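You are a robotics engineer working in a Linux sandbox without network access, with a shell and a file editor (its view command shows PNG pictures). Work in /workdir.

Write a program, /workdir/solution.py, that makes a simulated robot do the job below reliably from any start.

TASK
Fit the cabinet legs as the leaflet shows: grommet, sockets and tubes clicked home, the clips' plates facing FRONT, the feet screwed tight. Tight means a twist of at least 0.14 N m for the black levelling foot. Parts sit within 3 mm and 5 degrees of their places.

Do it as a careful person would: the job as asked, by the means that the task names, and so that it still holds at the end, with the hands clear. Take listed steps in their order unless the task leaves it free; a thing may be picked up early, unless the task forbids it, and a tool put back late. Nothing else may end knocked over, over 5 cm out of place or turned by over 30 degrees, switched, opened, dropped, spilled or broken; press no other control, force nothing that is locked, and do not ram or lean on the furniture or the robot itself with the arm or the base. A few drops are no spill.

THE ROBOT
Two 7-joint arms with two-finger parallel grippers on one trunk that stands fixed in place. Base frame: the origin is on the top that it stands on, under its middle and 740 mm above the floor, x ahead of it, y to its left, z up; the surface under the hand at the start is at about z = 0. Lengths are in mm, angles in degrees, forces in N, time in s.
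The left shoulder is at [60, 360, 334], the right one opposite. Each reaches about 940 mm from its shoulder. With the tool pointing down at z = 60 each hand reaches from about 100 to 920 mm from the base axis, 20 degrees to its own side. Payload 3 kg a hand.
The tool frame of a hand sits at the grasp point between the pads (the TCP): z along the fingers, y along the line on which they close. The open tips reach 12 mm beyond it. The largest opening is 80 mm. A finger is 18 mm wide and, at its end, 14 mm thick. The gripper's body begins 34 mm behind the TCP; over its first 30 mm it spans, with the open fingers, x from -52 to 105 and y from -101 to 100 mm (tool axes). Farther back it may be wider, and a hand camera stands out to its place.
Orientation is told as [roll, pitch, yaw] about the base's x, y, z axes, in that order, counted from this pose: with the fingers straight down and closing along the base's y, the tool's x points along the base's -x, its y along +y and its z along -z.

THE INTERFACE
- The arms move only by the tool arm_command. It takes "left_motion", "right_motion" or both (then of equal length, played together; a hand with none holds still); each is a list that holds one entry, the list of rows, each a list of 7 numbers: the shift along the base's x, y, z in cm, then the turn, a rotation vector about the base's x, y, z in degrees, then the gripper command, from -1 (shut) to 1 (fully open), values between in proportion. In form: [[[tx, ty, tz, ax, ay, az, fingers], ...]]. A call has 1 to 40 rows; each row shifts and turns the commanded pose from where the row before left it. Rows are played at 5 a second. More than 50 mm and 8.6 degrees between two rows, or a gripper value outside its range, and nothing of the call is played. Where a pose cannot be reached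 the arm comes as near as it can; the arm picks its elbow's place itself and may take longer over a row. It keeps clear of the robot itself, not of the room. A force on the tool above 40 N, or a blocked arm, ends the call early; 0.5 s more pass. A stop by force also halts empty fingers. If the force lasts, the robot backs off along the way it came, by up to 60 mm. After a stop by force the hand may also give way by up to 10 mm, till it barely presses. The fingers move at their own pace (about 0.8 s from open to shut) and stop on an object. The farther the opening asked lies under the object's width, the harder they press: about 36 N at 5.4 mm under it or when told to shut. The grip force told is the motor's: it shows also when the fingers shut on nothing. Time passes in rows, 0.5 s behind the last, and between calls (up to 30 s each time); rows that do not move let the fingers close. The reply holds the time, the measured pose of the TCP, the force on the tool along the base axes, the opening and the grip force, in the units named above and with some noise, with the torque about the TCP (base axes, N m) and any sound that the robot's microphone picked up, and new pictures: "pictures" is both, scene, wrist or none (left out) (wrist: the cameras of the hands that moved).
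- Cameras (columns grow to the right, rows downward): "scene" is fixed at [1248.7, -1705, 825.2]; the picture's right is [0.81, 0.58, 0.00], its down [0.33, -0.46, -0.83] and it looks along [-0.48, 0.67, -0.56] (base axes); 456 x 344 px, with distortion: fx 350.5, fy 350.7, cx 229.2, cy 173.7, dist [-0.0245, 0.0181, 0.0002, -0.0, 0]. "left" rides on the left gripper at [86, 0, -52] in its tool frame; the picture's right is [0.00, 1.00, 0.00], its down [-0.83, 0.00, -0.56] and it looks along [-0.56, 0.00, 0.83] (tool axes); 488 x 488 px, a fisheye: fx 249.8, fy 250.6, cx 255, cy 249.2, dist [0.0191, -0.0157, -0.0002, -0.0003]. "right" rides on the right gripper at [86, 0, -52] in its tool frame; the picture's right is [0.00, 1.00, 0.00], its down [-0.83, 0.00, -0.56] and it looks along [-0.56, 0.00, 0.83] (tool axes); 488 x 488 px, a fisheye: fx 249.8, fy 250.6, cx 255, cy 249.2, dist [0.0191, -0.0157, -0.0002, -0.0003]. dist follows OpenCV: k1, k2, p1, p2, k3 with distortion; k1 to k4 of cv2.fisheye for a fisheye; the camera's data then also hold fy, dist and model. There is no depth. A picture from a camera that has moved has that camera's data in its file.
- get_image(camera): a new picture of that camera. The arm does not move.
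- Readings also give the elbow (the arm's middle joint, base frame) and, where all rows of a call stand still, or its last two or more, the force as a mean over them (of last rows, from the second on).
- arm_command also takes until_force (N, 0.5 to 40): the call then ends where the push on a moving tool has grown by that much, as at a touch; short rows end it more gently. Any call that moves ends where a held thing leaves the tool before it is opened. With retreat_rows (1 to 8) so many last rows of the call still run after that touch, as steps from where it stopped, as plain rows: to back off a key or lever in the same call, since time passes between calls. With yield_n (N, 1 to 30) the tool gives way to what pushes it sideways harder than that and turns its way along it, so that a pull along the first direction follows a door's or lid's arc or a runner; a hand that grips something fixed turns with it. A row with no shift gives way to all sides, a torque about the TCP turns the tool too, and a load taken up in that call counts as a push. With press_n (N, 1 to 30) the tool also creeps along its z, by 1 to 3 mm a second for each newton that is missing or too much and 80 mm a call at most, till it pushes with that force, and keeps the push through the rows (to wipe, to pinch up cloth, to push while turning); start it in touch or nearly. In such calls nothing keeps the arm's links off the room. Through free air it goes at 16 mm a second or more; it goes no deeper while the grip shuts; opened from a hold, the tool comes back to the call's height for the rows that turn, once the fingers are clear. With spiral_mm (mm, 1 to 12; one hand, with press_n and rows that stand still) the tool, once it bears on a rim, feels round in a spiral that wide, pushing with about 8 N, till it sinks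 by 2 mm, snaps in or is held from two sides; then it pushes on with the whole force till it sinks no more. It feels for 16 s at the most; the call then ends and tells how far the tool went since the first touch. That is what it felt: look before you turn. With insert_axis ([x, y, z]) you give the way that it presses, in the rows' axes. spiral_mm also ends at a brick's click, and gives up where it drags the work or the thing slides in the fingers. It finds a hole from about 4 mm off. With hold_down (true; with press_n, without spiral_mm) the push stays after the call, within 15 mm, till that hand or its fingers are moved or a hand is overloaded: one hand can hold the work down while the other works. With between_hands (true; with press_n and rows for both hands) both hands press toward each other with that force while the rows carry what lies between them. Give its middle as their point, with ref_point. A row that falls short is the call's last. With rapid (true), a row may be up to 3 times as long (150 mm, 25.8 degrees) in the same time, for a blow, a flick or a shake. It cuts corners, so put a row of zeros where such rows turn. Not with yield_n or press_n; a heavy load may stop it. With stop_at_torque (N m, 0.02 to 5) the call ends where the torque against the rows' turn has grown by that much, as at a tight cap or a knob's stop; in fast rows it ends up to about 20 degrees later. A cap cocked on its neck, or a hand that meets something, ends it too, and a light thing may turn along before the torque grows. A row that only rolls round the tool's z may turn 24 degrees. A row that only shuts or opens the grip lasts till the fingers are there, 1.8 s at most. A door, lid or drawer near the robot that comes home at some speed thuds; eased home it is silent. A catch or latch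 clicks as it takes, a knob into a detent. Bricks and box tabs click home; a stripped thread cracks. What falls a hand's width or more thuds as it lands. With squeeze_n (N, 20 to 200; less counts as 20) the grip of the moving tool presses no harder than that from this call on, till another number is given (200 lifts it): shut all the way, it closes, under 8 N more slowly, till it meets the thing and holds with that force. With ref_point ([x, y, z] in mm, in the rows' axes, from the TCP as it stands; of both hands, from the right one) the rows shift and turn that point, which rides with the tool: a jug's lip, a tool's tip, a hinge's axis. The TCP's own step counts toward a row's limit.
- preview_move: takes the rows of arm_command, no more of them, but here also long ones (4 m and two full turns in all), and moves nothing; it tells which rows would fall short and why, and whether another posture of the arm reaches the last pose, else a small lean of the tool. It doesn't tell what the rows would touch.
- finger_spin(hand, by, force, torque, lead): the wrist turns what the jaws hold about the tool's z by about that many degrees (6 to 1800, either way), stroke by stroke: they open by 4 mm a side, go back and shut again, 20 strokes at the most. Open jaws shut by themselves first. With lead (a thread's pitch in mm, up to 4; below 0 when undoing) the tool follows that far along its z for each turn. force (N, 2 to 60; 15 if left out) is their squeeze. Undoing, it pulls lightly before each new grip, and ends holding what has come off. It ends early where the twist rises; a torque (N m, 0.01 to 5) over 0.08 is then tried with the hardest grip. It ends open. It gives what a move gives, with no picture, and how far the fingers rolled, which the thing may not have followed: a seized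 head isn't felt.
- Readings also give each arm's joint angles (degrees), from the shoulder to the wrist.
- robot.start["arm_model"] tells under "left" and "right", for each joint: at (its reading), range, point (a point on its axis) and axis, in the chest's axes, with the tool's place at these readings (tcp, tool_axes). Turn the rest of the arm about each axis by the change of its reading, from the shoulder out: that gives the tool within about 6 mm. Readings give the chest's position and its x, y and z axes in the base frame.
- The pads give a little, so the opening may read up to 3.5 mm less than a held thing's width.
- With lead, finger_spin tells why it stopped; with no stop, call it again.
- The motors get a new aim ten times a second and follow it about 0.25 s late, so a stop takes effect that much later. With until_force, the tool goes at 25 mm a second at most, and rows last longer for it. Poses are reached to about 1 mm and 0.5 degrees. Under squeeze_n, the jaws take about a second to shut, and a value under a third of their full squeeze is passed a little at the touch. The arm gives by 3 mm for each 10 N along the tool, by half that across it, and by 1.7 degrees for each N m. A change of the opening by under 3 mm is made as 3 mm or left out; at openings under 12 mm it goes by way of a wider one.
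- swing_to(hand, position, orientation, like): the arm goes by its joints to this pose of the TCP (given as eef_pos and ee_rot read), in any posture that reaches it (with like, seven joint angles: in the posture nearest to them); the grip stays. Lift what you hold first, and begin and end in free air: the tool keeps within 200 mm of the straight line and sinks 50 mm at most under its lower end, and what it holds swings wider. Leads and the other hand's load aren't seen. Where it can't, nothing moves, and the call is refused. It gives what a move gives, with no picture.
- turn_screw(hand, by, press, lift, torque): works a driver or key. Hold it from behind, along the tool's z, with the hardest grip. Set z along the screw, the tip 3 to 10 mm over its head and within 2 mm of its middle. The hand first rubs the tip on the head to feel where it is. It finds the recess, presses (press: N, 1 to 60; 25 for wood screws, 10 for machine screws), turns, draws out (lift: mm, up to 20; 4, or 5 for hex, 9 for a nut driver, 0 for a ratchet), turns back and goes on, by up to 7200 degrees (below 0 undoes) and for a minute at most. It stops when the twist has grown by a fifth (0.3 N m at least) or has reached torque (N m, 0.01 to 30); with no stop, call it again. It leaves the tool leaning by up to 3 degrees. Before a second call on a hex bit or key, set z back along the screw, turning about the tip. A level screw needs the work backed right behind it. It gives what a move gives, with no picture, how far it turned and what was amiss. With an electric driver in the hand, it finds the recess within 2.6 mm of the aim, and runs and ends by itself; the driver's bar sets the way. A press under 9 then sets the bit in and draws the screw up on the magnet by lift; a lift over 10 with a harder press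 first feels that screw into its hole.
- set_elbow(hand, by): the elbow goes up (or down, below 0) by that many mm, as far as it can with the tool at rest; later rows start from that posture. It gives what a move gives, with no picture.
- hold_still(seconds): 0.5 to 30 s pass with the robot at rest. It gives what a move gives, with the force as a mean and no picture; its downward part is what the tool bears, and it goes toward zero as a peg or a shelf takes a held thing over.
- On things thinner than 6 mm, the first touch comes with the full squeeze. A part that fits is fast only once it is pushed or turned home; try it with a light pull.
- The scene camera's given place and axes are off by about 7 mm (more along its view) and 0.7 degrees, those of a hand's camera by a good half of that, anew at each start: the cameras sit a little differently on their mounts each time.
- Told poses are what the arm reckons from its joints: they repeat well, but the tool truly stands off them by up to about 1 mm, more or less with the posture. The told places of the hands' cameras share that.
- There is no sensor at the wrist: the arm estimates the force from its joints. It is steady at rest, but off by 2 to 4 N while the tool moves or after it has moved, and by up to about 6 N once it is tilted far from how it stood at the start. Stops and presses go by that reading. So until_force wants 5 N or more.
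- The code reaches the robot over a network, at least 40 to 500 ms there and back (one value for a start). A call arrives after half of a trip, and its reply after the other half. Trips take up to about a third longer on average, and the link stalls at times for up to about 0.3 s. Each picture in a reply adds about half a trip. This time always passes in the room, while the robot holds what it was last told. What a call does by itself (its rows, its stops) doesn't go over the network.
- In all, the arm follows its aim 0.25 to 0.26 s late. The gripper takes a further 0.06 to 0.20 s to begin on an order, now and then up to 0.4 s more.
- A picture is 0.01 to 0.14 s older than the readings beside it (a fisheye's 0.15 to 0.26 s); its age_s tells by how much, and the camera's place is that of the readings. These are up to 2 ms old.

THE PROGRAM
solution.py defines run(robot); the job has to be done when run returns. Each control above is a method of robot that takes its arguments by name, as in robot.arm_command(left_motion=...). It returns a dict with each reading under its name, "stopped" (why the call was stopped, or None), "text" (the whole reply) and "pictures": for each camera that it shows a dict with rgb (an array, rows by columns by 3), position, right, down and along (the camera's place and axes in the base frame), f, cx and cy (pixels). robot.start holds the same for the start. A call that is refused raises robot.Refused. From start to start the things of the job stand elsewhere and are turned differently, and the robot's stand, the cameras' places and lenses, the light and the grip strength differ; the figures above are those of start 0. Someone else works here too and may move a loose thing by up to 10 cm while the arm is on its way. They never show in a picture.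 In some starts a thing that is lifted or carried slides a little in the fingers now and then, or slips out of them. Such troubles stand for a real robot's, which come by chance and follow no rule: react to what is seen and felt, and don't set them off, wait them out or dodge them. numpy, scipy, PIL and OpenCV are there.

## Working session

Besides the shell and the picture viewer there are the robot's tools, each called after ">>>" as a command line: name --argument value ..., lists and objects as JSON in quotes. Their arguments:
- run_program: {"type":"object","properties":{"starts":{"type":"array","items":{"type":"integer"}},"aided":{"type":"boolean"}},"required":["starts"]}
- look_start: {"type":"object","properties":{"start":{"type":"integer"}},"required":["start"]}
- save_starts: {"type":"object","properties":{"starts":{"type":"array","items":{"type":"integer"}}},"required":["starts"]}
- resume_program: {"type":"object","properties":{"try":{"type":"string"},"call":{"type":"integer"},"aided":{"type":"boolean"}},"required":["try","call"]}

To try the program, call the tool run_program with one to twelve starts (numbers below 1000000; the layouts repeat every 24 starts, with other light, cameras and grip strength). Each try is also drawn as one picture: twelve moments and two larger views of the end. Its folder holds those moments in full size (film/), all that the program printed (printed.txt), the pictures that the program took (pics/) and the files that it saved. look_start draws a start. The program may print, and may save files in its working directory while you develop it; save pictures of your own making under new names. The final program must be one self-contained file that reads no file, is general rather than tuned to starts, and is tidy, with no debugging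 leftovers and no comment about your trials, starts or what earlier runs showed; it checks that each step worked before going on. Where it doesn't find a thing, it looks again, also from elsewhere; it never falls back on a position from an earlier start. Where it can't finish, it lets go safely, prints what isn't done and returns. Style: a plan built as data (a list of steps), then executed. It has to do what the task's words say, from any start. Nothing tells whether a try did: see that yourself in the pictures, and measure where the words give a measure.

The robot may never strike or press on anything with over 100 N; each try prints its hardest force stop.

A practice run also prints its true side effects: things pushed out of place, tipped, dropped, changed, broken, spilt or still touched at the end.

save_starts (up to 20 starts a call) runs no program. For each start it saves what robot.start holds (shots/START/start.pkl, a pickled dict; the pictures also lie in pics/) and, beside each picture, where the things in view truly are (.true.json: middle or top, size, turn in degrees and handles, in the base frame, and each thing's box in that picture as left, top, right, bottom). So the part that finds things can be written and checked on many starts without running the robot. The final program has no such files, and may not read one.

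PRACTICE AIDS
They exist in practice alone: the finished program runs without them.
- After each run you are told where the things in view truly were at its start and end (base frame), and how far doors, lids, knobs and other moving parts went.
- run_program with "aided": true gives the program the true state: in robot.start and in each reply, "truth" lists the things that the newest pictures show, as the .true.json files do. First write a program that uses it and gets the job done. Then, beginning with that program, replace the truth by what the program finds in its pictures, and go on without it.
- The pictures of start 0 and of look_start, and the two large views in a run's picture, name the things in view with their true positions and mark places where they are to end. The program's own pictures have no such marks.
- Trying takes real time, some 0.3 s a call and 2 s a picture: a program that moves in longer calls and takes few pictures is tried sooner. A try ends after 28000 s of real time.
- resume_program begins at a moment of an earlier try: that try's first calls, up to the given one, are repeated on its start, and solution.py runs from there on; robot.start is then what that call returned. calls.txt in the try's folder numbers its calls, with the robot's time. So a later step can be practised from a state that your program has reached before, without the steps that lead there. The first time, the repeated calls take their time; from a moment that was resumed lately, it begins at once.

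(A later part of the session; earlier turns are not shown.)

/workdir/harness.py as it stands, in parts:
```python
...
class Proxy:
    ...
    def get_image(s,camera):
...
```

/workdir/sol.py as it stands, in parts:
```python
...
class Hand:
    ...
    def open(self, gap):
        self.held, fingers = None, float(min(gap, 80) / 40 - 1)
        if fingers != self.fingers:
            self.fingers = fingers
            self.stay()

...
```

>>> run_program --starts '[1044,1022,1063]' --aided true

```text
start 1044: the program ran to its end; ended at 684 s after 324 calls; force stops 2, the hardest at 40 N; side effects: none; picture: runs/021_start1044/film.png
truly, at the start (base frame, mm): white plinth clip middle [566.0, -295.0, 17.0], turned 90.0 degrees; white plinth clip middle [572.0, -376.0, 17.0], turned -9.0 degrees; grey leg socket middle [380.0, -295.0, 29.0], turned 90.0 degrees; black leg tube middle [375.0, 315.0, 53.0], turned 90.0 degrees; black levelling foot middle [462.0, 478.0, 21.0], turned 60.0 degrees; grey leg socket middle [380.0, -390.0, 29.0], turned 90.0 degrees; black leg tube middle [375.0, 400.0, 53.0], turned 90.0 degrees; black levelling foot middle [527.0, 366.0, 30.0], turned 175.0 degrees; grey leg socket middle [475.0, -295.0, 29.0], turned 90.0 degrees; black leg tube middle [450.0, 315.0, 53.0], turned 90.0 degrees; black levelling foot middle [645.0, 313.0, 30.0], turned 90.0 degrees; grey leg socket middle [475.0, -390.0, 29.0], turned 90.0 degrees; black leg tube middle [450.0, 400.0, 53.0], turned 90.0 degrees; black levelling foot middle [671.0, 414.0, 30.0], turned -51.0 degrees; white waste grommet middle [655.0, -340.0, 22.0], turned 90.0 degrees; cabinet bottom panel middle [480.0, 10.0, 18.0], turned 90.0 degrees
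truly, at the end (base frame, mm): white plinth clip middle [566.0, -295.0, 17.0], turned 90.0 degrees; white plinth clip middle [572.0, -376.0, 17.0], turned -9.0 degrees; grey leg socket middle [380.0, -295.0, 29.0], turned 90.0 degrees; black leg tube middle [375.0, 315.0, 53.0], turned 90.0 degrees; black levelling foot middle [462.0, 478.0, 21.0], turned 60.0 degrees; grey leg socket middle [380.0, -390.0, 29.0], turned 90.0 degrees; black leg tube middle [375.0, 400.0, 53.0], turned 90.0 degrees; black levelling foot middle [527.0, 366.0, 30.0], turned 175.0 degrees; grey leg socket middle [576.0, 190.0, 43.0], turned 96.0 degrees; black leg tube middle [450.0, 315.0, 53.0], turned 90.0 degrees; black levelling foot middle [645.0, 313.0, 30.0], turned 90.0 degrees; grey leg socket middle [540.0, 10.0, 50.0], turned 128.0 degrees; black leg tube middle [450.0, 400.0, 53.0], turned 90.0 degrees; black levelling foot middle [671.0, 414.0, 30.0], turned -51.0 degrees; white waste grommet middle [428.0, 15.0, 32.0], turned 134.0 degrees; green work shorts middle [540.0, -744.0, 33.0], its own corners (two of the hem, then the upper outer ends) [[592.0, -753.0, 1.0], [587.0, -635.0, 1.0], [478.0, -621.0, 3.0], [452.0, -771.0, 3.0]], the middle of its top edge [523.0, -666.0, 1.0], 18% lying open
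click in, grommet, middle: a grommet slipped out of the fingers
click in, socket, left rear: the socket does not click
click in, socket, left rear: the right hand does not get to where it should
click in, socket, left rear: the right hand does not get to where it should
click in, socket, left rear: the right hand does not get to where it should
click in, socket, left rear: the right hand does not get to where it should
click in, socket, left rear: the socket does not go in
click in, socket, left rear: the right hand does not get to where it should
Not done: click in, socket, left rear; click in, socket, right front; click in, socket, right rear; click in, tube, right rear; click in, tube, right front; click in, tube, left front; click in, tube, left rear

start 1022: the program ran to its end; ended at 875 s after 379 calls; force stops 0; side effects: none; picture: runs/021_start1022/film.png
truly, at the start (base frame, mm): white plinth clip middle [554.0, -273.0, 17.0], turned 10.0 degrees; white plinth clip middle [566.0, -390.0, 17.0], turned 90.0 degrees; grey leg socket middle [380.0, -295.0, 29.0], turned 90.0 degrees; black leg tube middle [370.0, 296.0, 27.0], turned 148.0 degrees; black levelling foot middle [579.0, 297.0, 30.0], turned -59.0 degrees; grey leg socket middle [380.0, -390.0, 29.0], turned 90.0 degrees; black leg tube middle [392.0, 411.0, 27.0], turned -52.0 degrees; black levelling foot middle [541.0, 449.0, 30.0], turned -58.0 degrees; grey leg socket middle [475.0, -295.0, 29.0], turned 90.0 degrees; black leg tube middle [450.0, 315.0, 53.0], turned 90.0 degrees; black levelling foot middle [667.0, 322.0, 30.0], turned -94.0 degrees; grey leg socket middle [475.0, -390.0, 29.0], turned 90.0 degrees; black leg tube middle [450.0, 400.0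, 53.0], turned 90.0 degrees; black levelling foot middle [700.0, 446.0, 30.0], turned 27.0 degrees; white waste grommet middle [648.0, -330.0, 22.0], turned -151.0 degrees; cabinet bottom panel middle [480.0, 10.0, 18.0], turned 90.0 degrees
truly, at the end (base frame, mm): white plinth clip middle [554.0, -273.0, 17.0], turned 10.0 degrees; white plinth clip middle [566.0, -390.0, 17.0], turned 90.0 degrees; grey leg socket middle [562.0, -171.0, 36.0], turned 85.0 degrees; black leg tube middle [397.0, 189.0, 75.0], turned 124.0 degrees; black levelling foot middle [579.0, 297.0, 30.0], turned -59.0 degrees; grey leg socket middle [398.0, -171.0, 36.0], turned 94.0 degrees; black leg tube middle [561.0, 189.0, 75.0], turned 42.0 degrees; black levelling foot middle [541.0, 449.0, 30.0], turned -58.0 degrees; grey leg socket middle [561.0, 189.0, 36.0], turned 94.0 degrees; black leg tube middle [398.0, -171.0, 75.0], turned 83.0 degrees; black levelling foot middle [667.0, 322.0, 30.0], turned -93.0 degrees; grey leg socket middle [397.0, 189.0, 36.0], turned 152.0 degrees; black leg tube middle [562.0, -171.0, 75.0], turned 98.0 degrees; black levelling foot middle [700.0, 446.0, 30.0], turned 27.0 degrees; white waste grommet middle [419.0, 9.0, 28.0], turned -107.0 degrees; cabinet bottom panel middle [479.0, 9.0, 18.0], turned 90.0 degrees
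click in, tube, left front: a tube is not where it was
click in, tube, left front: a tube slipped out of the fingers
All four legs are fitted.

start 1063: the program ran to its end; ended at 668 s after 318 calls; force stops 0; side effects: none; picture: runs/021_start1063/film.png
truly, at the start (base frame, mm): white plinth clip middle [566.0, -295.0, 17.0], turned 90.0 degrees; white plinth clip middle [566.0, -390.0, 17.0], turned 90.0 degrees; grey leg socket middle [380.0, -295.0, 29.0], turned 90.0 degrees; black leg tube middle [383.0, 301.0, 27.0], turned 142.0 degrees; black levelling foot middle [550.0, 313.0, 30.0], turned 90.0 degrees; grey leg socket middle [380.0, -390.0, 29.0], turned 90.0 degrees; black leg tube middle [387.0, 382.0, 27.0], turned -87.0 degrees; black levelling foot middle [554.0, 420.0, 30.0], turned 171.0 degrees; grey leg socket middle [475.0, -295.0, 29.0], turned 90.0 degrees; black leg tube middle [450.0, 315.0, 53.0], turned 90.0 degrees; black levelling foot middle [698.0, 316.0, 30.0], turned -68.0 degrees; grey leg socket middle [475.0, -390.0, 29.0], turned 90.0 degrees; black leg tube middle [450.0, 400.0, 53.0], turned 90.0 degrees; black levelling foot middle [643.0, 427.0, 30.0], turned 174.0 degrees; white waste grommet middle [643.0, -337.0, 22.0], turned 111.0 degrees; cabinet bottom panel middle [480.0, 10.0, 18.0], turned 90.0 degrees
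truly, at the end (base frame, mm): white plinth clip middle [566.0, -295.0, 17.0], turned 90.0 degrees; white plinth clip middle [566.0, -390.0, 17.0], turned 90.0 degrees; grey leg socket middle [561.0, -171.0, 36.0], turned 84.0 degrees; black leg tube middle [398.0, 189.0, 75.0], turned 120.0 degrees; black levelling foot middle [550.0, 313.0, 30.0], turned 90.0 degrees; grey leg socket middle [397.0, -171.0, 36.0], turned 89.0 degrees; black leg tube middle [563.0, 189.0, 75.0], turned 103.0 degrees; black levelling foot middle [554.0, 420.0, 30.0], turned 171.0 degrees; grey leg socket middle [562.0, 189.0, 36.0], turned 82.0 degrees; black leg tube middle [397.0, -171.0, 75.0], turned 83.0 degrees; black levelling foot middle [698.0, 316.0, 30.0], turned -68.0 degrees; grey leg socket middle [398.0, 189.0, 36.0], turned 148.0 degrees; black leg tube middle [561.0, -171.0, 75.0], turned 83.0 degrees; black levelling foot middle [643.0, 427.0, 30.0], turned 174.0 degrees; white waste grommet middle [420.0, 9.0, 28.0], turned 155.0 degrees; cabinet bottom panel middle [480.0, 9.0, 18.0], turned 90.0 degrees
All four legs are fitted.
```

```bash
cd /workdir; cat > sh.sh <<'E'
#!/bin/bash
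# usage: sh.sh run pattern count [skip] [width]
grep -m1 -A$3 -- "$2" runs/$1/log.txt | tail -n +${4:-1} | grep -v ' pic ' | sed 's/ tilt / t/; s/ttilt/tt/; s/  */ /g; s/\[ /[/g; s/ q \[[^]]*\]//; s/\.0\([,)]\)/\1/g; s/STOP stopped.* T \[/STOP T [/; s/STOP stopped.*/STOP/; s/'"'"'//g; s/ t[0-9]*\/[0-9]* / /; s/until_force/uf/; s/ Mz [^ ]*//; s/, insert_axis: \[0, 0, -1\]//' | cut -c1-${5:-230}
E
chmod +x sh.sh; ./sh.sh 021_start1044 'STEP click_in socket left front' 75 10
```

```text
 #123 r 7 [475.8 -294.3 55.4] [-0.3 -0.2 39. ] F [0.3 -0.7 -2.5] gap 44.5 T [(so, 475, -295, 43, 90, 0)]
 #124 r 6 [475.2 -294.6 86.1] [-0.3 -0.2 39. ] F [-1.5 0.4 -3.2] gap 44.5 T [(so, 475, -295, 73, 90, 0)]
 #125 r 20 [562.6 189.4 109.9] [-0.1 0.1 47.3] F [-0.8 -2.2 0. ] gap 44.5 T [(so, 562, 189, 97, 98, 0)]
HOLD socket [562.3 188.6 97.6] t0.4 sup 1.00 ERR [-0.7 -0.4 0.6] tt 0 sup 0.71 shift [0.4 -0.2 -1.3]
REFIND hole [561.6 189.6 27. ] t0.0 sup 0.65 moved [0. 0.3 0. ]
 #127 r 7 [561.8 190.3 66.7] [-0.3 -0.3 47.7] F [-1. -1.1 2.8] gap 44.5 T [(so, 562, 190, 54, 99, 0)]
 #128 r 5 [561.8 190.4 62.7] [-0.3 -0.3 47.7] F [-0.3 -0.4 1.8] gap 44.5 T [(so, 562, 190, 50, 99, 0)]
 #129 r 5{uf: 6.0} [561.9 190.7 54.6] [-0.9 0.1 47.7] F [-2. 0.7 -1.9] gap 44.5 STOP T [(so, 562, 190, 42, 99, 1)]
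 #130 r 2{press_n: 9, spiral_mm: 3} [562. 191.2 52.5] [-1.8 -0.3 47.5] F [-1.6 -1.3 1.8] gap 44.5 STOP T [(so, 562, 190, 40, 98, 2)]
 #131 r 3{uf: 6} [562. 191.1 52.5] [-1.7 -0.3 47.5] F [-1.4 -1. 1.9] gap 44.5 STOP T [(so, 562, 190, 40, 98, 2)]
 #132 r 3{uf: 6.0} [562.2 191. 52.5] [-1.3 -0.2 47.5] F [-1. -0.7 1.5] gap 44.5 STOP T [(so, 562, 190, 40, 98, 1)]
 #133 r 12{press_n: 22} [562.9 191.2 49.6] [-1.2 -0.4 47.5] F [-7.2 -8.7 21. ] gap 44.2 [heard: snap] T [(so, 563, 190, 37, 98, 2)]
 #134 r 3{uf: 6} [562.9 191.2 49.6] [-1.1 -0.5 47.5] F [-0.6 -1.6 3. ] gap 44.2 STOP T [(so, 562, 190, 37, 98, 2)]
 #135 r 2 [562.6 190.4 49.8] [-1.2 0. 47.5] F [-0.9 -1. 3.3] gap 58.2 T [(so, 562, 190, 37, 98, 2)]
 #136 r 8 [562.2 190.5 94.7] [-1.2 0. 47.5] F [-3.5 0.4 -1.5] gap 58.2 T [(so, 562, 190, 37, 98, 2)]
SIGHT socket [562. 189.4 37.7] t1.7 sup 0.77 ERR [-0. -0.6 0.7] tt 2 moved [0.4 0.1 1.3]
STEP click_in socket left rear at call 137
GRASP right [474.5 -390.2 41. -19.2 0. 0. ] open 67 release None grip 32 merit 8.8
 #138 r 23 [474.3 -390.6 83.1] [-0.2 -0.2 -19.1] F [-1.1 1.4 0.4] gap 58.2 T [(so, 475, -390, 29, 90, 0)]
 #139 r 2 [474.4 -390.5 83.1] [-0.2 -0.2 -19.1] F [-1.2 1.4 0.4] gap 67.2 T [(so, 475, -390, 29, 90, 0)]
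REFIND socket [475.4 -390.9 28.5] t0.0 sup 0.59 ERR [0.4 -0.9 -0.5] tt 0 moved [0.9 -0.7 0.5]
 #141 r 5 [475.3 -390.2 75.3] [-0.2 -0.2 -19.1] F [-0.9 -0.7 1.3] gap 67.2 T [(so, 475, -390, 29, 90, 0)]
 #142 r 10{uf: 6.0} [475.3 -391.1 41.1] [0.3 0.1 -19.4] F [-0.2 -0.8 1.2] gap 67.2 T [(so, 475, -390, 29, 90, 0)]
 #143 r 3 [475.2 -391.1 40.9] [0.3 0.1 -19.4] F [-0.3 -0.8 1.6] gap 44.2 T [(so, 474, -391, 29, 89, 0)]
 #144 r 7 [475.2 -390.9 54.9] [0.3 0.1 -19.4] F [-0.2 0.8 -2.2] gap 44.2 T [(so, 475, -391, 43, 89, 0)]
 #145 r 5 [475.4 -391.4 74. ] [0.3 0.1 -19.4] F [-1. -0.6 -2.3] gap 44.2 T [(so, 475, -391, 62, 89, 0)]
 #146 r 23 [396.6 189.3 108.1] [0. -0.2 58. ] F [-1.3 -3.1 -0.1] gap 44.2 T [(so, 397, 188, 96, 167, 1)]
HOLD socket [396.1 188. 96.9] t0.5 sup 1.00 ERR [-0.9 0. 0.9] tt 1 sup 0.74 shift [1.5 -0.3 -1.2]
REFIND hole [397.6 189.2 27. ] t0.0 sup 0.66 moved [0.1 -0.1 0. ]
 #148 r 7 [398.1 190.4 65. ] [0.5 0.4 58.5] F [-0.5 -0.5 1.5] gap 44.2 T [(so, 398, 189, 53, 167, 0)]
 #149 r 5 [398.4 190.9 62.4] [0.5 0.4 58.5] F [-0.4 -0.7 1.5] gap 44.2 T [(so, 398, 190, 51, 167, 0)]
 #150 r 5{uf: 6.0} [398.4 191.2 53.5] [0.1 -0.3 58.5] F [-0.4 0.6 0. ] gap 44.2 STOP T [(so, 398, 190, 42, 167, 1)]
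 #151 r 2{press_n: 9, spiral_mm: 3} [397.9 189.9 52.4] [0.4 -1. 58.7] F [-4.2 -5.5 3.5] gap 43.8 STOP T [(so, 398, 189, 41, 166, 2)]
 #152 r 3{uf: 6} [398.3 190.1 52.5] [0.3 -1. 58.7] F [-1.7 -1.1 0.9] gap 43.8 STOP T [(so, 398, 190, 41, 166, 2)]
 #153 r 3{uf: 6.0} [398.4 190.3 52.4] [0.3 -0.7 58.7] F [-3. -5.1 2.9] gap 43.8 STOP T [(so, 398, 190, 41, 166, 1)]
 #154 r 12{press_n: 22} [400.2 192.4 51. ] [0.1 -1.2 58.7] F [-4. -7.9 20.9] gap 43.8 T [(so, 399, 191, 40, 165, 3)]
 #155 r 12{press_n: 27} [399.9 192.5 48.7] [0.2 -1.5 58.8] F [-5.8 -7.7 26.1] gap 43.8 T [(so, 399, 191, 37, 165, 3)]
 #156 r 12{press_n: 30} [399.9 192.6 48.6] [0.1 -1.6 58.8] F [-6.8 -9.2 28.5] gap 43.5 T [(so, 399, 191, 37, 165, 3)]
 #157 r 3{uf: 6} [399.7 192.4 48.6] [0.1 -1.7 58.9] F [-3.4 -3.6 5. ] gap 43.5 STOP T [(so, 399, 191, 37, 165, 3)]
SETBACK the socket does not click
 #158 r 9 [399.1 191. 63. ] [0.4 -1.2 58.5] F [-1.7 -0.8 -11.1] gap 43.5 T [(so, 398, 189, 52, 164, 2)]
 #159 r 7 [401.1 191.2 79.9] [-0.1 -1.3 58.8] F [0.7 -5. -10.9] gap 43.5 T [(so, 401, 190, 69, 164, 2)]
 #160 r 12 [538.3 11.4 88.1] [0.1 0. 22.8] F [-3.9 2.2 -0.3] gap 42.9 T [(so, 545, 14, 70, 127, 15)]
 #161 r 5 [540.6 10. 87.7] [0.1 0. 22.8] F [-2.9 1.3 -0.1] gap 42.9 T [(so, 548, 13, 70, 127, 15)]
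HOLD socket [547.3 12.1 70.5] t15.1 sup 1.00 ERR [-0.7 -0.9 0.5] tt 15 sup 0.73 shift [-8.4 -0.4 6. ]
 #163 r 6 [537.8 9.6 75.9] [0. 15.4 22.3] F [-1.8 -0.4 0.1] gap 42.9 T [(so, 540, 11, 57, 126, 1)]
 #164 r 5{uf: 5} [537.2 8.4 68.9] [0. 15.4 22.3] F [0. 1. 1.3] gap 42.9 STOP T [(so, 540, 10, 50, 126, 1)]
 #165 r 2 [537.2 8.4 68.9] [0. 15.4 22.3] F [0.1 1.3 1.3] gap 63.0 T [(so, 539, 9, 50, 126, 1)]
 #166 r 7 [537.6 8.5 99.7] [0. 15.4 22.3] F [-2.5 -0.7 -1.1] gap 63.0 T [(so, 539, 9, 50, 126, 1)]
STEP click_in socket left rear at call 166
GRASP right [539.5 8.6 63.4 22.5 0. 0. ] open 67 release None grip 32 merit 16.0
 #167 r 6 [538.7 8.6 104.9] [0. 0.1 22.7] F [-1.2 -0.8 -0.6] gap 63.0 T [(so, 539, 9, 50, 126, 1)]
 #168 r 2 [538.6 8.6 104.9] [-0.5 -0.1 22.7] F [-0.4 0.3 0. ] gap 66.9 T [(so, 539, 9, 50, 126, 1)]
REFIND socket [538.5 8.3 50.3] t0.0 sup 0.74 ERR [-0.5 -0.7 0.3] tt 1 moved [-1. -0.3 -0.1]
 #170 r 5 [539.1 8.7 97.6] [0.2 -0.3 22.7] F [-2. -0.5 2.7] gap 66.9 T [(so, 539, 9, 50, 126, 1)]
 #171 r 10{uf: 6.0} [537.9 8.6 62.9] [0. 0.2 22.7] F [-0.4 -3.2 1.9] gap 66.9 T [(so, 539, 9, 50, 126, 1)]
 #172 r 3 [537.9 8.6 62.9] [0. 0.2 22.3] F [-0.2 -3.2 1.9] gap 43.5 T [(so, 539, 9, 50, 127, 1)]
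 #173 r 7 [537.9 8.6 76.7] [0. 0.2 22.3] F [-3.6 -1.2 -1.2] gap 43.5 T [(so, 540, 9, 63, 127, 1)]
 #174 r 12 [397.9 189.1 109.2] [0.2 0.4 58.4] F [-1.7 -2.5 0.3] gap 43.5 T [(so, 399, 191, 96, 163, 1)]
HOLD socket [398.2 189.8 96.8] t0.2 sup 1.00 ERR [-0.8 -1.2 0.8] tt 1 sup 0.72 shift [-0.3 0. -0.2]
```

View /workdir/runs/020_start1022/film.png

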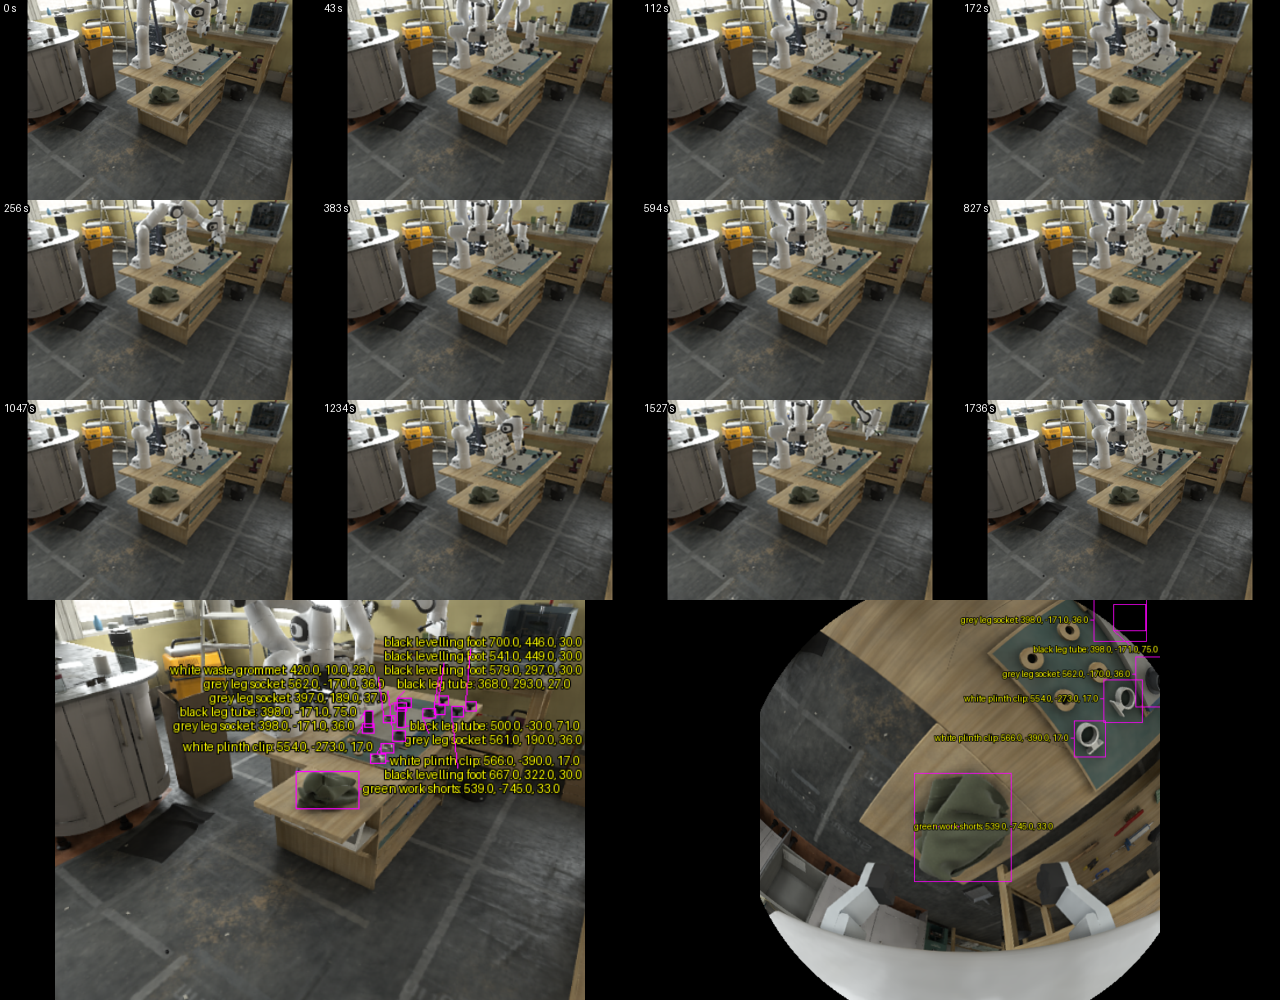

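```bash
cd /workdir; python3 - <<'E'
import glob,json,os,numpy as np
t={int(l.split()[0]):l.split()[1] for l in open('runs/020_start1022/calls.txt') if l[0].isdigit()}
out=[]
for f in sorted(glob.glob('runs/020_start1022/pics/*.json')):
    n=int(os.path.basename(f).split('_')[0]); 
    if n<195: continue
    d=json.load(open(f)); p=np.array(d['position']); a=np.array(d['along'])
    out.append(f"{n}{os.path.basename(f).split('_')[1][0]} t{float(t[n]):.0f} {p.round().astype(int).tolist()}".replace(', ',','))
print(' | '.join(out))
E
cat off.py
```

```text
from sol import *
import pickle,time
np.set_printoptions(precision=2,suppress=True,linewidth=200)
def L(run,i): return pickle.load(open(f'runs/{run}/p{i:02d}.pkl','rb'))
def hand_of(c):
    r=c['reading']; return min(('left','right'),key=lambda h:np.linalg.norm(np.array(r[h+'_eef_pos'])-c['position']))
def V(c,mount=np.eye(4)):
    r=c['reading']; h=hand_of(c)
    a=r[h+'_ee_rot']
    v=View(c,pose(r[h+'_eef_pos'],turn(a[2],a[1],a[0])@FINGERS_DOWN),r[h+'_finger_gap'],mount); v.truth=c['truth']; v.hand=h
    return v
def draw(v,things,scale=2,crop=None,mask=False,others=()):
    im=(255*(v.rgb[:,:,::-1]/255)**0.6).astype('u1')
    if mask: im[~v.clear]=(im[~v.clear]*0.6+np.array([80,0,0])).astype('u1')
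    im=cv2.resize(im,None,fx=scale,fy=scale,interpolation=cv2.INTER_CUBIC)
    for t in things:
        p,n,s=v.edges(t,others)
        for q in v.project(p): cv2.circle(im,tuple(np.round(((q+.5)*scale-.5)*4).astype(int)),3,(0,0,255),-1,cv2.LINE_AA,2)
    if crop is not None:
        (cx,cy),h=crop; im=cv2.getRectSubPix(im,(int(2*h*scale),)*2,(float(cx*scale),float(cy*scale)))
    return im
def sheet(ims,cols,out='v/a.png'):
    h=max(i.shape[0] for i in ims); ims=[cv2.resize(i,(h,h)) if i.shape[:2]!=(h,h) else i for i in ims]
    while len(ims)%cols: ims.append(np.zeros_like(ims[0]))
    cv2.imwrite(out,np.vstack([np.hstack(ims[i:i+cols]) for i in range(0,len(ims),cols)]))
SH={'grommet':GROMMET,'socket':SOCKET,'tube':TUBE,'clip':CLIP,'foot':FOOT}
def VV(run,i):
    c=L(run,i); v=V(c,c['mount']); v.things=[Thing(SH[n],p) for n,p in c['things']]; v.held=c['held'] and Thing(SH[c['held'][0]],v.tool@c['held'][1]); v.panel=c['panel']; v.white=c['white']
    return vTraceback (most recent call last):
  File "<stdin>", line 8, in <module>
KeyError: 606
```

```bash
cd /workdir; python3 - <<'E'
import glob,json,os,numpy as np,cv2
t={int(l.split()[0]):l.split()[1] for l in open('runs/020_start1022/calls.txt') if l[0].isdigit()}
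out=[];fs=[]
for f in sorted(glob.glob('runs/020_start1022/pics/*.json')):
    n=int(os.path.basename(f).split('_')[0]); 
    if n<195: continue
    d=json.load(open(f)); p=np.array(d['position'])
    out.append(f"{n}{os.path.basename(f).split('_')[1][0]} t{float(t.get(n,0)):.0f} {p.round().astype(int).tolist()}".replace(', ',',')); fs.append(f[:-4]+'png')
print(len(out),' | '.join(out[:44]))
ims=[]
for f in fs[:20]:
    im=cv2.resize((255*(cv2.imread(f)/255)**0.7).astype('u1'),(300,300),interpolation=cv2.INTER_AREA); cv2.putText(im,os.path.basename(f)[:5],(2,16),0,0.55,(0,255,255),2); ims.append(im)
cv2.imwrite('v/a.png',np.vstack([np.hstack(ims[i:i+5]) for i in range(0,20,5)]))
E
```

```text
131 196l t476 [436,266,148] | 200r t482 [394,-360,135] | 208r t502 [476,-176,161] | 216r t521 [476,-177,148] | 220r t532 [293,-380,134] | 227r t546 [316,-189,161] | 237r t566 [314,-190,148] | 245l t597 [482,396,186] | 252l t612 [438,-93,235] | 262l t667 [438,-93,212] | 265l t675 [466,486,185] | 276l t708 [542,434,248] | 278l t710 [432,495,248] | 280l t715 [352,398,247] | 282l t720 [434,303,248] | 287r t729 [453,-262,292] | 289r t733 [414,-408,293] | 291r t745 [551,-472,293] | 293r t750 [638,-350,293] | 297l t758 [409,345,293] | 299l t780 [466,484,292] | 301l t784 [613,453,293] | 304l t790 [618,3,294] | 306l t795 [528,124,292] | 308l t799 [392,57,292] | 311r t827 [475,-195,198] | 321r t861 [546,-326,148] | 323r t865 [649,-215,179] | 326r t872 [657,-202,247] | 328r t876 [581,-300,246] | 330r t879 [469,-241,246] | 332r t882 [507,-123,246] | 335r t890 [453,-262,292] | 337r t894 [414,-409,292] | 339r t908 [550,-472,292] | 341r t912 [638,-349,292] | 344l t918 [408,345,293] | 347l t924 [466,485,292] | 354l t956 [614,452,292] | 357l t960 [617,3,293] | 359l t964 [528,124,293] | 361l t995 [393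,57,293] | 364r t1003 [475,-196,197] | 368r t1019 [546,-325,148]
```

View /workdir/v/a.png

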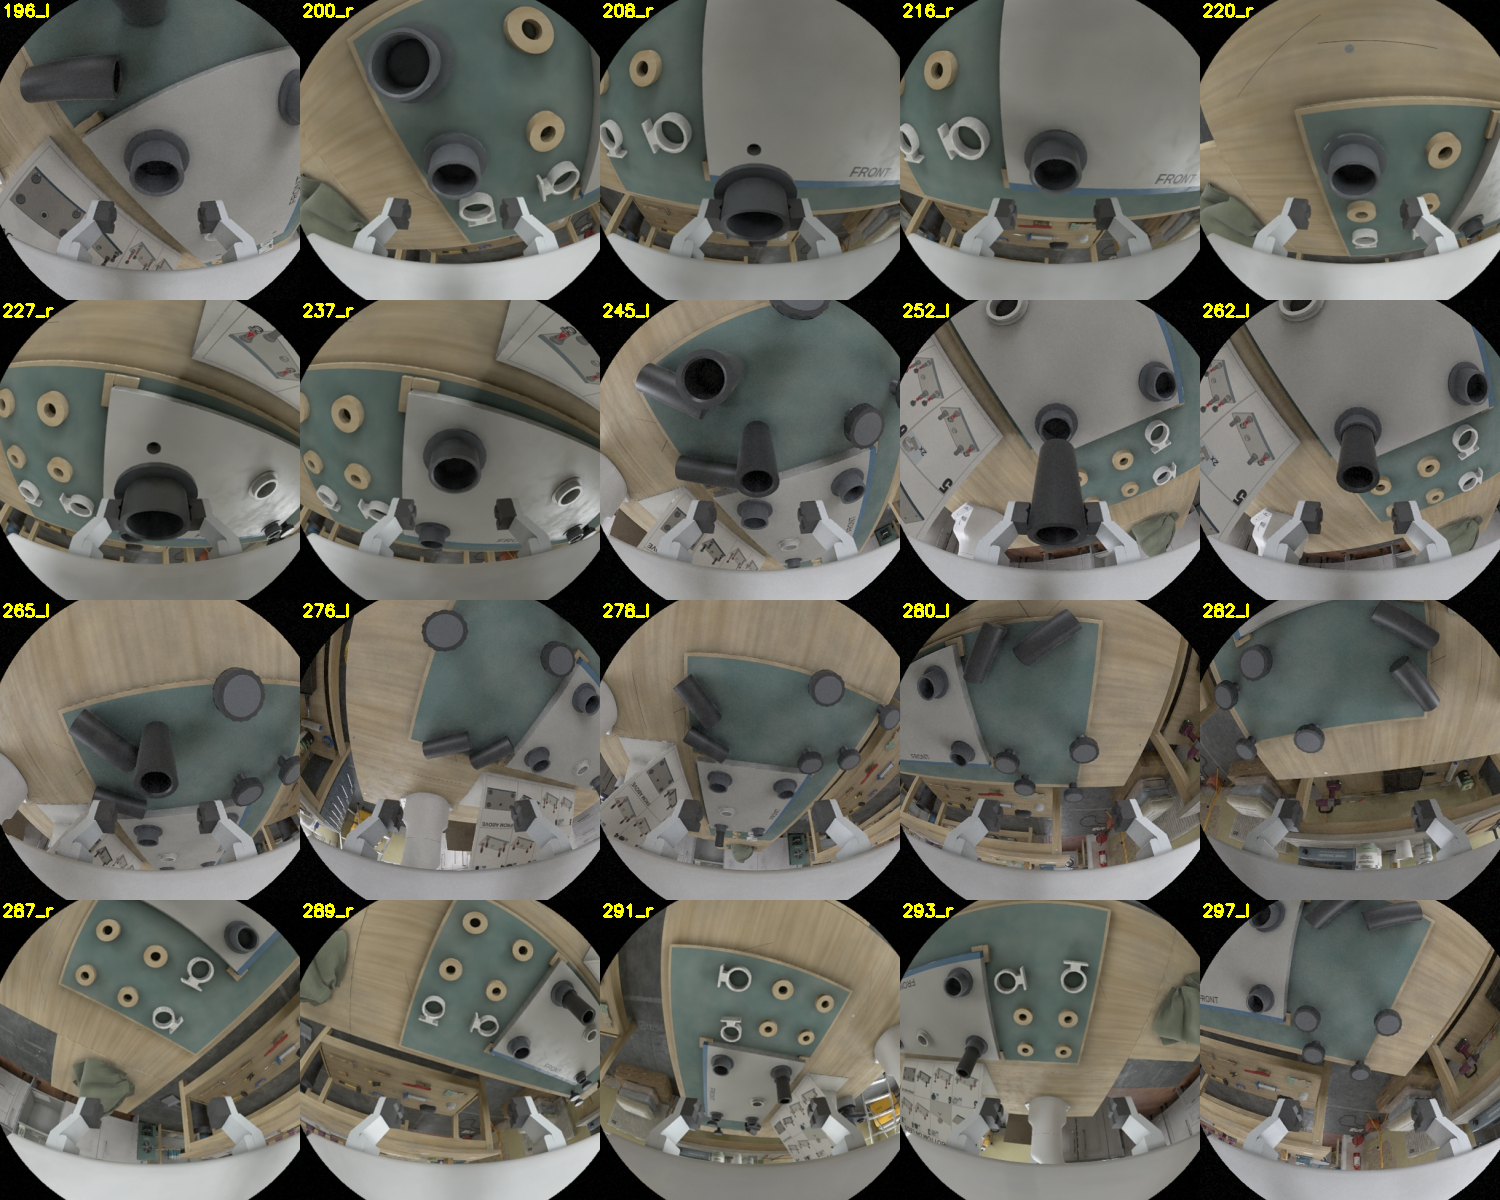

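```bash
cd /workdir; sed -n 263,279p runs/020_start1022/calls.txt | tr '\n' ';'; cat > solution.py <<'E'
import numpy as np, cv2
def run(robot):
    s=robot.start
    print(s['time'],s['left_eef_pos'],s['left_ee_rot'],s['left_finger_gap'],s['stopped'])
    for i in range(6):
        r=robot.get_image(camera='left')
        print([(t['centre'],t['yaw'],t['tilt']) for t in r.get('truth',[]) if 'tube' in t['name']])
        robot.hold_still(seconds=0.5)
E
```

```text
263 671.0 s arm_command;264 671.3 s get_image;265 675.3 s arm_command;266 675.6 s get_image;267 686.3 s arm_command;268 690.8 s arm_command;269 691.0 s get_image;270 693.2 s arm_command;271 697.2 s arm_command;272 699.4 s arm_command;273 701.4 s arm_command;274 703.6 s arm_command;275 705.5 s swing_to;276 707.7 s arm_command;277 709.9 s arm_command;278 710.2 s get_image;279 714.4 s arm_command;
```

>>> resume_program --try "020_start1022" --call 271 --aided true

```text
start 1022: the program ran to its end; ended at 708 s after 12 calls; force stops 0; side effects: lg tube3 on the floor; picture: runs/022_start1022/film.png
truly, at the start (base frame, mm): white plinth clip middle [554.0, -273.0, 17.0], turned 10.0 degrees; white plinth clip middle [566.0, -390.0, 17.0], turned 90.0 degrees; grey leg socket middle [380.0, -295.0, 29.0], turned 90.0 degrees; black leg tube middle [370.0, 296.0, 27.0], turned 148.0 degrees; black levelling foot middle [579.0, 297.0, 30.0], turned -59.0 degrees; grey leg socket middle [380.0, -390.0, 29.0], turned 90.0 degrees; black leg tube middle [392.0, 411.0, 27.0], turned -52.0 degrees; black levelling foot middle [541.0, 449.0, 30.0], turned -58.0 degrees; grey leg socket middle [475.0, -295.0, 29.0], turned 90.0 degrees; black leg tube middle [450.0, 315.0, 53.0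], turned 90.0 degrees; black levelling foot middle [667.0, 322.0, 30.0], turned -94.0 degrees; grey leg socket middle [475.0, -390.0, 29.0], turned 90.0 degrees; black leg tube middle [450.0, 400.0, 53.0], turned 90.0 degrees; black levelling foot middle [700.0, 446.0, 30.0], turned 27.0 degrees; white waste grommet middle [648.0, -330.0, 22.0], turned -151.0 degrees; cabinet bottom panel middle [480.0, 10.0, 18.0], turned 90.0 degrees
truly, at the end (base frame, mm): white plinth clip middle [554.0, -273.0, 17.0], turned 10.0 degrees; white plinth clip middle [566.0, -390.0, 17.0], turned 90.0 degrees; grey leg socket middle [397.0, 189.0, 37.0], turned 98.0 degrees; black leg tube middle [368.0, 293.0, 27.0], turned -122.0 degrees; black levelling foot middle [579.0, 297.0, 30.0], turned -59.0 degrees; grey leg socket middle [398.0, -171.0, 36.0], turned 112.0 degrees; black leg tube middle [357.0, 383.0, 27.0], turned -142.0 degrees; black levelling foot middle [541.0, 449.0, 30.0], turned -58.0 degrees; grey leg socket middle [561.0, 190.0, 36.0], turned 88.0 degrees; black leg tube middle [398.0, -171.0, 75.0], turned 84.0 degrees; black levelling foot middle [667.0, 322.0, 30.0], turned -93.0 degrees; grey leg socket middle [562.0, -170.0, 36.0], turned 111.0 degrees; black leg tube middle [3981.0, 1364.0, -722.0], turned -2.0 degrees; black levelling foot middle [700.0, 446.0, 30.0], turned 27.0 degrees; white waste grommet middle [420.0, 10.0, 28.0], turned -147.0 degrees; joinery job board middle [515.0, 10.0, 10.0], turned 90.0 degrees
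697.2 [400.1, 560.1, 320.3] [-0.2, -0.1, 44.6] 79.9 None
[([368.0, 293.0, 27.0], -122.0, 90), ([357.0, 383.0, 27.0], -142.0, 90), ([398.0, -171.0, 75.0], 84.0, 0), ([3981.0, 1364.0, -722.0], -2.0, 90)]
[([368.0, 293.0, 27.0], -122.0, 90), ([357.0, 383.0, 27.0], -142.0, 90), ([398.0, -171.0, 75.0], 84.0, 0), ([3981.0, 1364.0, -722.0], -2.0, 90)]
[([368.0, 293.0, 27.0], -122.0, 90), ([357.0, 383.0, 27.0], -142.0, 90), ([398.0, -171.0, 75.0], 84.0, 0), ([3981.0, 1364.0, -722.0], -2.0, 90)]
[([368.0, 293.0, 27.0], -122.0, 90), ([357.0, 383.0, 27.0], -142.0, 90), ([398.0, -171.0, 75.0], 84.0, 0), ([3981.0, 1364.0, -722.0], -2.0, 90)]
[([368.0, 293.0, 27.0], -122.0, 90), ([357.0, 383.0, 27.0], -142.0, 90), ([398.0, -171.0, 75.0], 84.0, 0), ([3981.0, 1364.0, -722.0], -2.0, 90)]
[([368.0, 293.0, 27.0], -122.0, 90), ([357.0, 383.0, 27.0], -142.0, 90), ([398.0, -171.0, 75.0], 84.0, 0), ([3981.0, 1364.0, -722.0], -2.0, 90)]
```

```bash
cd /workdir; cp solution.py probe.py; cp sol_020.py solution.py; python3 - <<'E'
import glob,os
C=[l.split() for l in open('runs/020_start1022/calls.txt') if l[0].isdigit()]
g=[c for c in C if c[3]=='get_image']; P=[os.path.basename(f)[:5] for f in sorted(glob.glob('runs/020_start1022/pics/*.png')) if not os.path.basename(f).startswith('000')]
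print(len(g),len(P)); m={c[0]:p for c,p in zip(g,P)}
print('; '.join(f"{c[0]} {c[1]} {c[3][:5]} {m.get(c[0],'')}" for c in C[222:272]))
E
```

```text
173 173
223 537.1 arm_c ; 224 537.4 get_i 262_l; 225 544.0 arm_c ; 226 545.4 arm_c ; 227 545.6 get_i 265_l; 228 547.6 arm_c ; 229 550.6 arm_c ; 230 552.4 arm_c ; 231 554.6 arm_c ; 232 556.5 arm_c ; 233 558.3 arm_c ; 234 560.9 arm_c ; 235 564.3 arm_c ; 236 565.7 arm_c ; 237 566.0 get_i 276_l; 238 569.9 arm_c ; 239 570.2 get_i 278_l; 240 574.2 arm_c ; 241 574.5 get_i 280_l; 242 578.4 arm_c ; 243 578.7 get_i 282_l; 244 594.2 arm_c ; 245 597.4 arm_c ; 246 598.8 arm_c ; 247 599.1 get_i 287_r; 248 603.0 arm_c ; 249 603.3 get_i 289_r; 250 607.3 arm_c ; 251 607.6 get_i 291_r; 252 611.5 arm_c ; 253 611.8 get_i 293_r; 254 630.2 arm_c ; 255 633.2 arm_c ; 256 633.5 get_i 297_l; 257 637.5 arm_c ; 258 637.7 get_i 299_l; 259 641.5 arm_c ; 260 641.8 get_i 301_l; 261 666.8 arm_c ; 262 667.1 get_i 304_l; 263 671.0 arm_c ; 264 671.3 get_i 306_l; 265 675.3 arm_c ; 266 675.6 get_i 308_l; 267 686.3 arm_c ; 268 690.8 arm_c ; 269 691.0 get_i 311_r; 270 693.2 arm_c ; 271 697.2 arm_c ; 272 699.4 arm_c 
```

```bash
cd /workdir; cat > solution.py <<'E'
def run(robot):
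    s=robot.start
    print(s['time'],s['left_eef_pos'],s['left_ee_rot'],s['left_finger_gap'],s['stopped'],[l for l in s['text'].split('\n') if 'heard' in l])
    for i in range(5):
        r=robot.get_image(camera='left')
        print([(t['centre'],t['yaw'],t['tilt']) for t in r.get('truth',[]) if 'tube' in t['name'] and abs(t['centre'][1]+171)>3])
E
```

```text
(no output)
```

>>> resume_program --try "020_start1022" --call 232 --aided true

```text
start 1022: the program ran to its end; ended at 559 s after 5 calls; force stops 0; side effects: lg tube3 on the floor; picture: runs/023_start1022/film.png
truly, at the start (base frame, mm): white plinth clip middle [554.0, -273.0, 17.0], turned 10.0 degrees; white plinth clip middle [566.0, -390.0, 17.0], turned 90.0 degrees; grey leg socket middle [380.0, -295.0, 29.0], turned 90.0 degrees; black leg tube middle [370.0, 296.0, 27.0], turned 148.0 degrees; black levelling foot middle [579.0, 297.0, 30.0], turned -59.0 degrees; grey leg socket middle [380.0, -390.0, 29.0], turned 90.0 degrees; black leg tube middle [392.0, 411.0, 27.0], turned -52.0 degrees; black levelling foot middle [541.0, 449.0, 30.0], turned -58.0 degrees; grey leg socket middle [475.0, -295.0, 29.0], turned 90.0 degrees; black leg tube middle [450.0, 315.0, 53.0], turned 90.0 degrees; black levelling foot middle [667.0, 322.0, 30.0], turned -94.0 degrees; grey leg socket middle [475.0, -390.0, 29.0], turned 90.0 degrees; black leg tube middle [450.0, 400.0, 53.0], turned 90.0 degrees; black levelling foot middle [700.0, 446.0, 30.0], turned 27.0 degrees; white waste grommet middle [648.0, -330.0, 22.0], turned -151.0 degrees; cabinet bottom panel middle [480.0, 10.0, 18.0], turned 90.0 degrees
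truly, at the end (base frame, mm): white plinth clip middle [554.0, -273.0, 17.0], turned 10.0 degrees; white plinth clip middle [566.0, -390.0, 17.0], turned 90.0 degrees; grey leg socket middle [397.0, 189.0, 37.0], turned 98.0 degrees; black leg tube middle [368.0, 293.0, 27.0], turned -122.0 degrees; black levelling foot middle [579.0, 297.0, 30.0], turned -59.0 degrees; grey leg socket middle [398.0, -171.0, 36.0], turned 112.0 degrees; black leg tube middle [357.0, 383.0, 27.0], turned -142.0 degrees; black levelling foot middle [541.0, 449.0, 30.0], turned -58.0 degrees; grey leg socket middle [561.0, 190.0, 36.0], turned 88.0 degrees; black leg tube middle [398.0, -171.0, 75.0], turned 84.0 degrees; black levelling foot middle [667.0, 322.0, 30.0], turned -93.0 degrees; grey leg socket middle [562.0, -170.0, 36.0], turned 111.0 degrees; black leg tube middle [1132.0, 674.0, -718.0], turned 11.0 degrees; black levelling foot middle [700.0, 446.0, 30.0], turned 27.0 degrees; white waste grommet middle [420.0, 10.0, 28.0], turned -147.0 degrees; green work shorts middle [539.0, -745.0, 33.0], its own corners (two of the hem, then the upper outer ends) [[591.0, -753.0, 1.0], [586.0, -636.0, 1.0], [478.0, -622.0, 3.0], [451.0, -771.0, 3.0]], the middle of its top edge [523.0, -666.0, 1.0], 18% lying open
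556.5 [449.5, 399.2, 134.3] [-0.1, 0.1, -99.0] 0.0 stopped in row 6 (left hand): the held thing left the tool; the commanded pose is now the measured one []
[([368.0, 293.0, 27.0], -122.0, 90), ([357.0, 383.0, 27.0], -142.0, 90), ([401.0, 461.0, 27.0], -107.0, 90)]
[([368.0, 293.0, 27.0], -122.0, 90), ([357.0, 383.0, 27.0], -142.0, 90), ([424.0, 560.0, 18.0], -104.0, 90)]
[([368.0, 293.0, 27.0], -122.0, 90), ([357.0, 383.0, 27.0], -142.0, 90), ([438.0, 663.0, -179.0], -43.0, 141)]
[([368.0, 293.0, 27.0], -122.0, 90), ([357.0, 383.0, 27.0], -142.0, 90), ([644.0, 669.0, -662.0], 47.0, 103)]
[([368.0, 293.0, 27.0], -122.0, 90), ([357.0, 383.0, 27.0], -142.0, 90), ([942.0, 673.0, -705.0], -178.0, 94)]
```

>>> resume_program --try "020_start1022" --call 231 --aided true

```text
start 1022: the program ran to its end; ended at 557 s after 5 calls; force stops 0; side effects: lg tube3 is still touched; picture: runs/024_start1022/film.png
truly, at the start (base frame, mm): white plinth clip middle [554.0, -273.0, 17.0], turned 10.0 degrees; white plinth clip middle [566.0, -390.0, 17.0], turned 90.0 degrees; grey leg socket middle [380.0, -295.0, 29.0], turned 90.0 degrees; black leg tube middle [370.0, 296.0, 27.0], turned 148.0 degrees; black levelling foot middle [579.0, 297.0, 30.0], turned -59.0 degrees; grey leg socket middle [380.0, -390.0, 29.0], turned 90.0 degrees; black leg tube middle [392.0, 411.0, 27.0], turned -52.0 degrees; black levelling foot middle [541.0, 449.0, 30.0], turned -58.0 degrees; grey leg socket middle [475.0, -295.0, 29.0], turned 90.0 degrees; black leg tube middle [450.0, 315.0, 53.0], turned 90.0 degrees; black levelling foot middle [667.0, 322.0, 30.0], turned -94.0 degrees; grey leg socket middle [475.0, -390.0, 29.0], turned 90.0 degrees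; black leg tube middle [450.0, 400.0, 53.0], turned 90.0 degrees; black levelling foot middle [700.0, 446.0, 30.0], turned 27.0 degrees; white waste grommet middle [648.0, -330.0, 22.0], turned -151.0 degrees; cabinet bottom panel middle [480.0, 10.0, 18.0], turned 90.0 degrees
truly, at the end (base frame, mm): white plinth clip middle [554.0, -273.0, 17.0], turned 10.0 degrees; white plinth clip middle [566.0, -390.0, 17.0], turned 90.0 degrees; grey leg socket middle [397.0, 189.0, 37.0], turned 98.0 degrees; black leg tube middle [368.0, 293.0, 27.0], turned -122.0 degrees; black levelling foot middle [579.0, 297.0, 30.0], turned -59.0 degrees; grey leg socket middle [398.0, -171.0, 36.0], turned 112.0 degrees; black leg tube middle [390.0, 409.0, 27.0], turned -142.0 degrees; black levelling foot middle [541.0, 449.0, 30.0], turned -58.0 degrees; grey leg socket middle [561.0, 190.0, 36.0], turned 88.0 degrees; black leg tube middle [398.0, -171.0, 75.0], turned 84.0 degrees; black levelling foot middle [667.0, 322.0, 30.0], turned -93.0 degrees; grey leg socket middle [562.0, -170.0, 36.0], turned 111.0 degrees; black leg tube middle [450.0, 400.0, 67.0], turned 90.0 degrees; black levelling foot middle [700.0, 446.0, 30.0], turned 27.0 degrees; white waste grommet middle [420.0, 10.0, 28.0], turned -147.0 degrees; green work shorts middle [539.0, -745.0, 33.0], its own corners (two of the hem, then the upper outer ends) [[591.0, -753.0, 1.0], [586.0, -636.0, 1.0], [478.0, -622.0, 3.0], [451.0, -771.0, 3.0]], the middle of its top edge [523.0, -666.0, 1.0], 18% lying open
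554.6 [449.7, 398.6, 100.1] [-0.1, 0.1, -98.9] 35.6 None []
[([368.0, 293.0, 27.0], -122.0, 90), ([390.0, 409.0, 27.0], -142.0, 90), ([450.0, 400.0, 67.0], 90.0, 0)]
[([368.0, 293.0, 27.0], -122.0, 90), ([390.0, 409.0, 27.0], -142.0, 90), ([450.0, 400.0, 67.0], 90.0, 0)]
[([368.0, 293.0, 27.0], -122.0, 90), ([390.0, 409.0, 27.0], -142.0, 90), ([450.0, 400.0, 67.0], 90.0, 0)]
[([368.0, 293.0, 27.0], -122.0, 90), ([390.0, 409.0, 27.0], -142.0, 90), ([450.0, 400.0, 67.0], 90.0, 0)]
[([368.0, 293.0, 27.0], -122.0, 90), ([390.0, 409.0, 27.0], -142.0, 90), ([450.0, 400.0, 67.0], 90.0, 0)]
```

```bash
cd /workdir; cp sol_020.py solution.py
```

```text
(no output)
```

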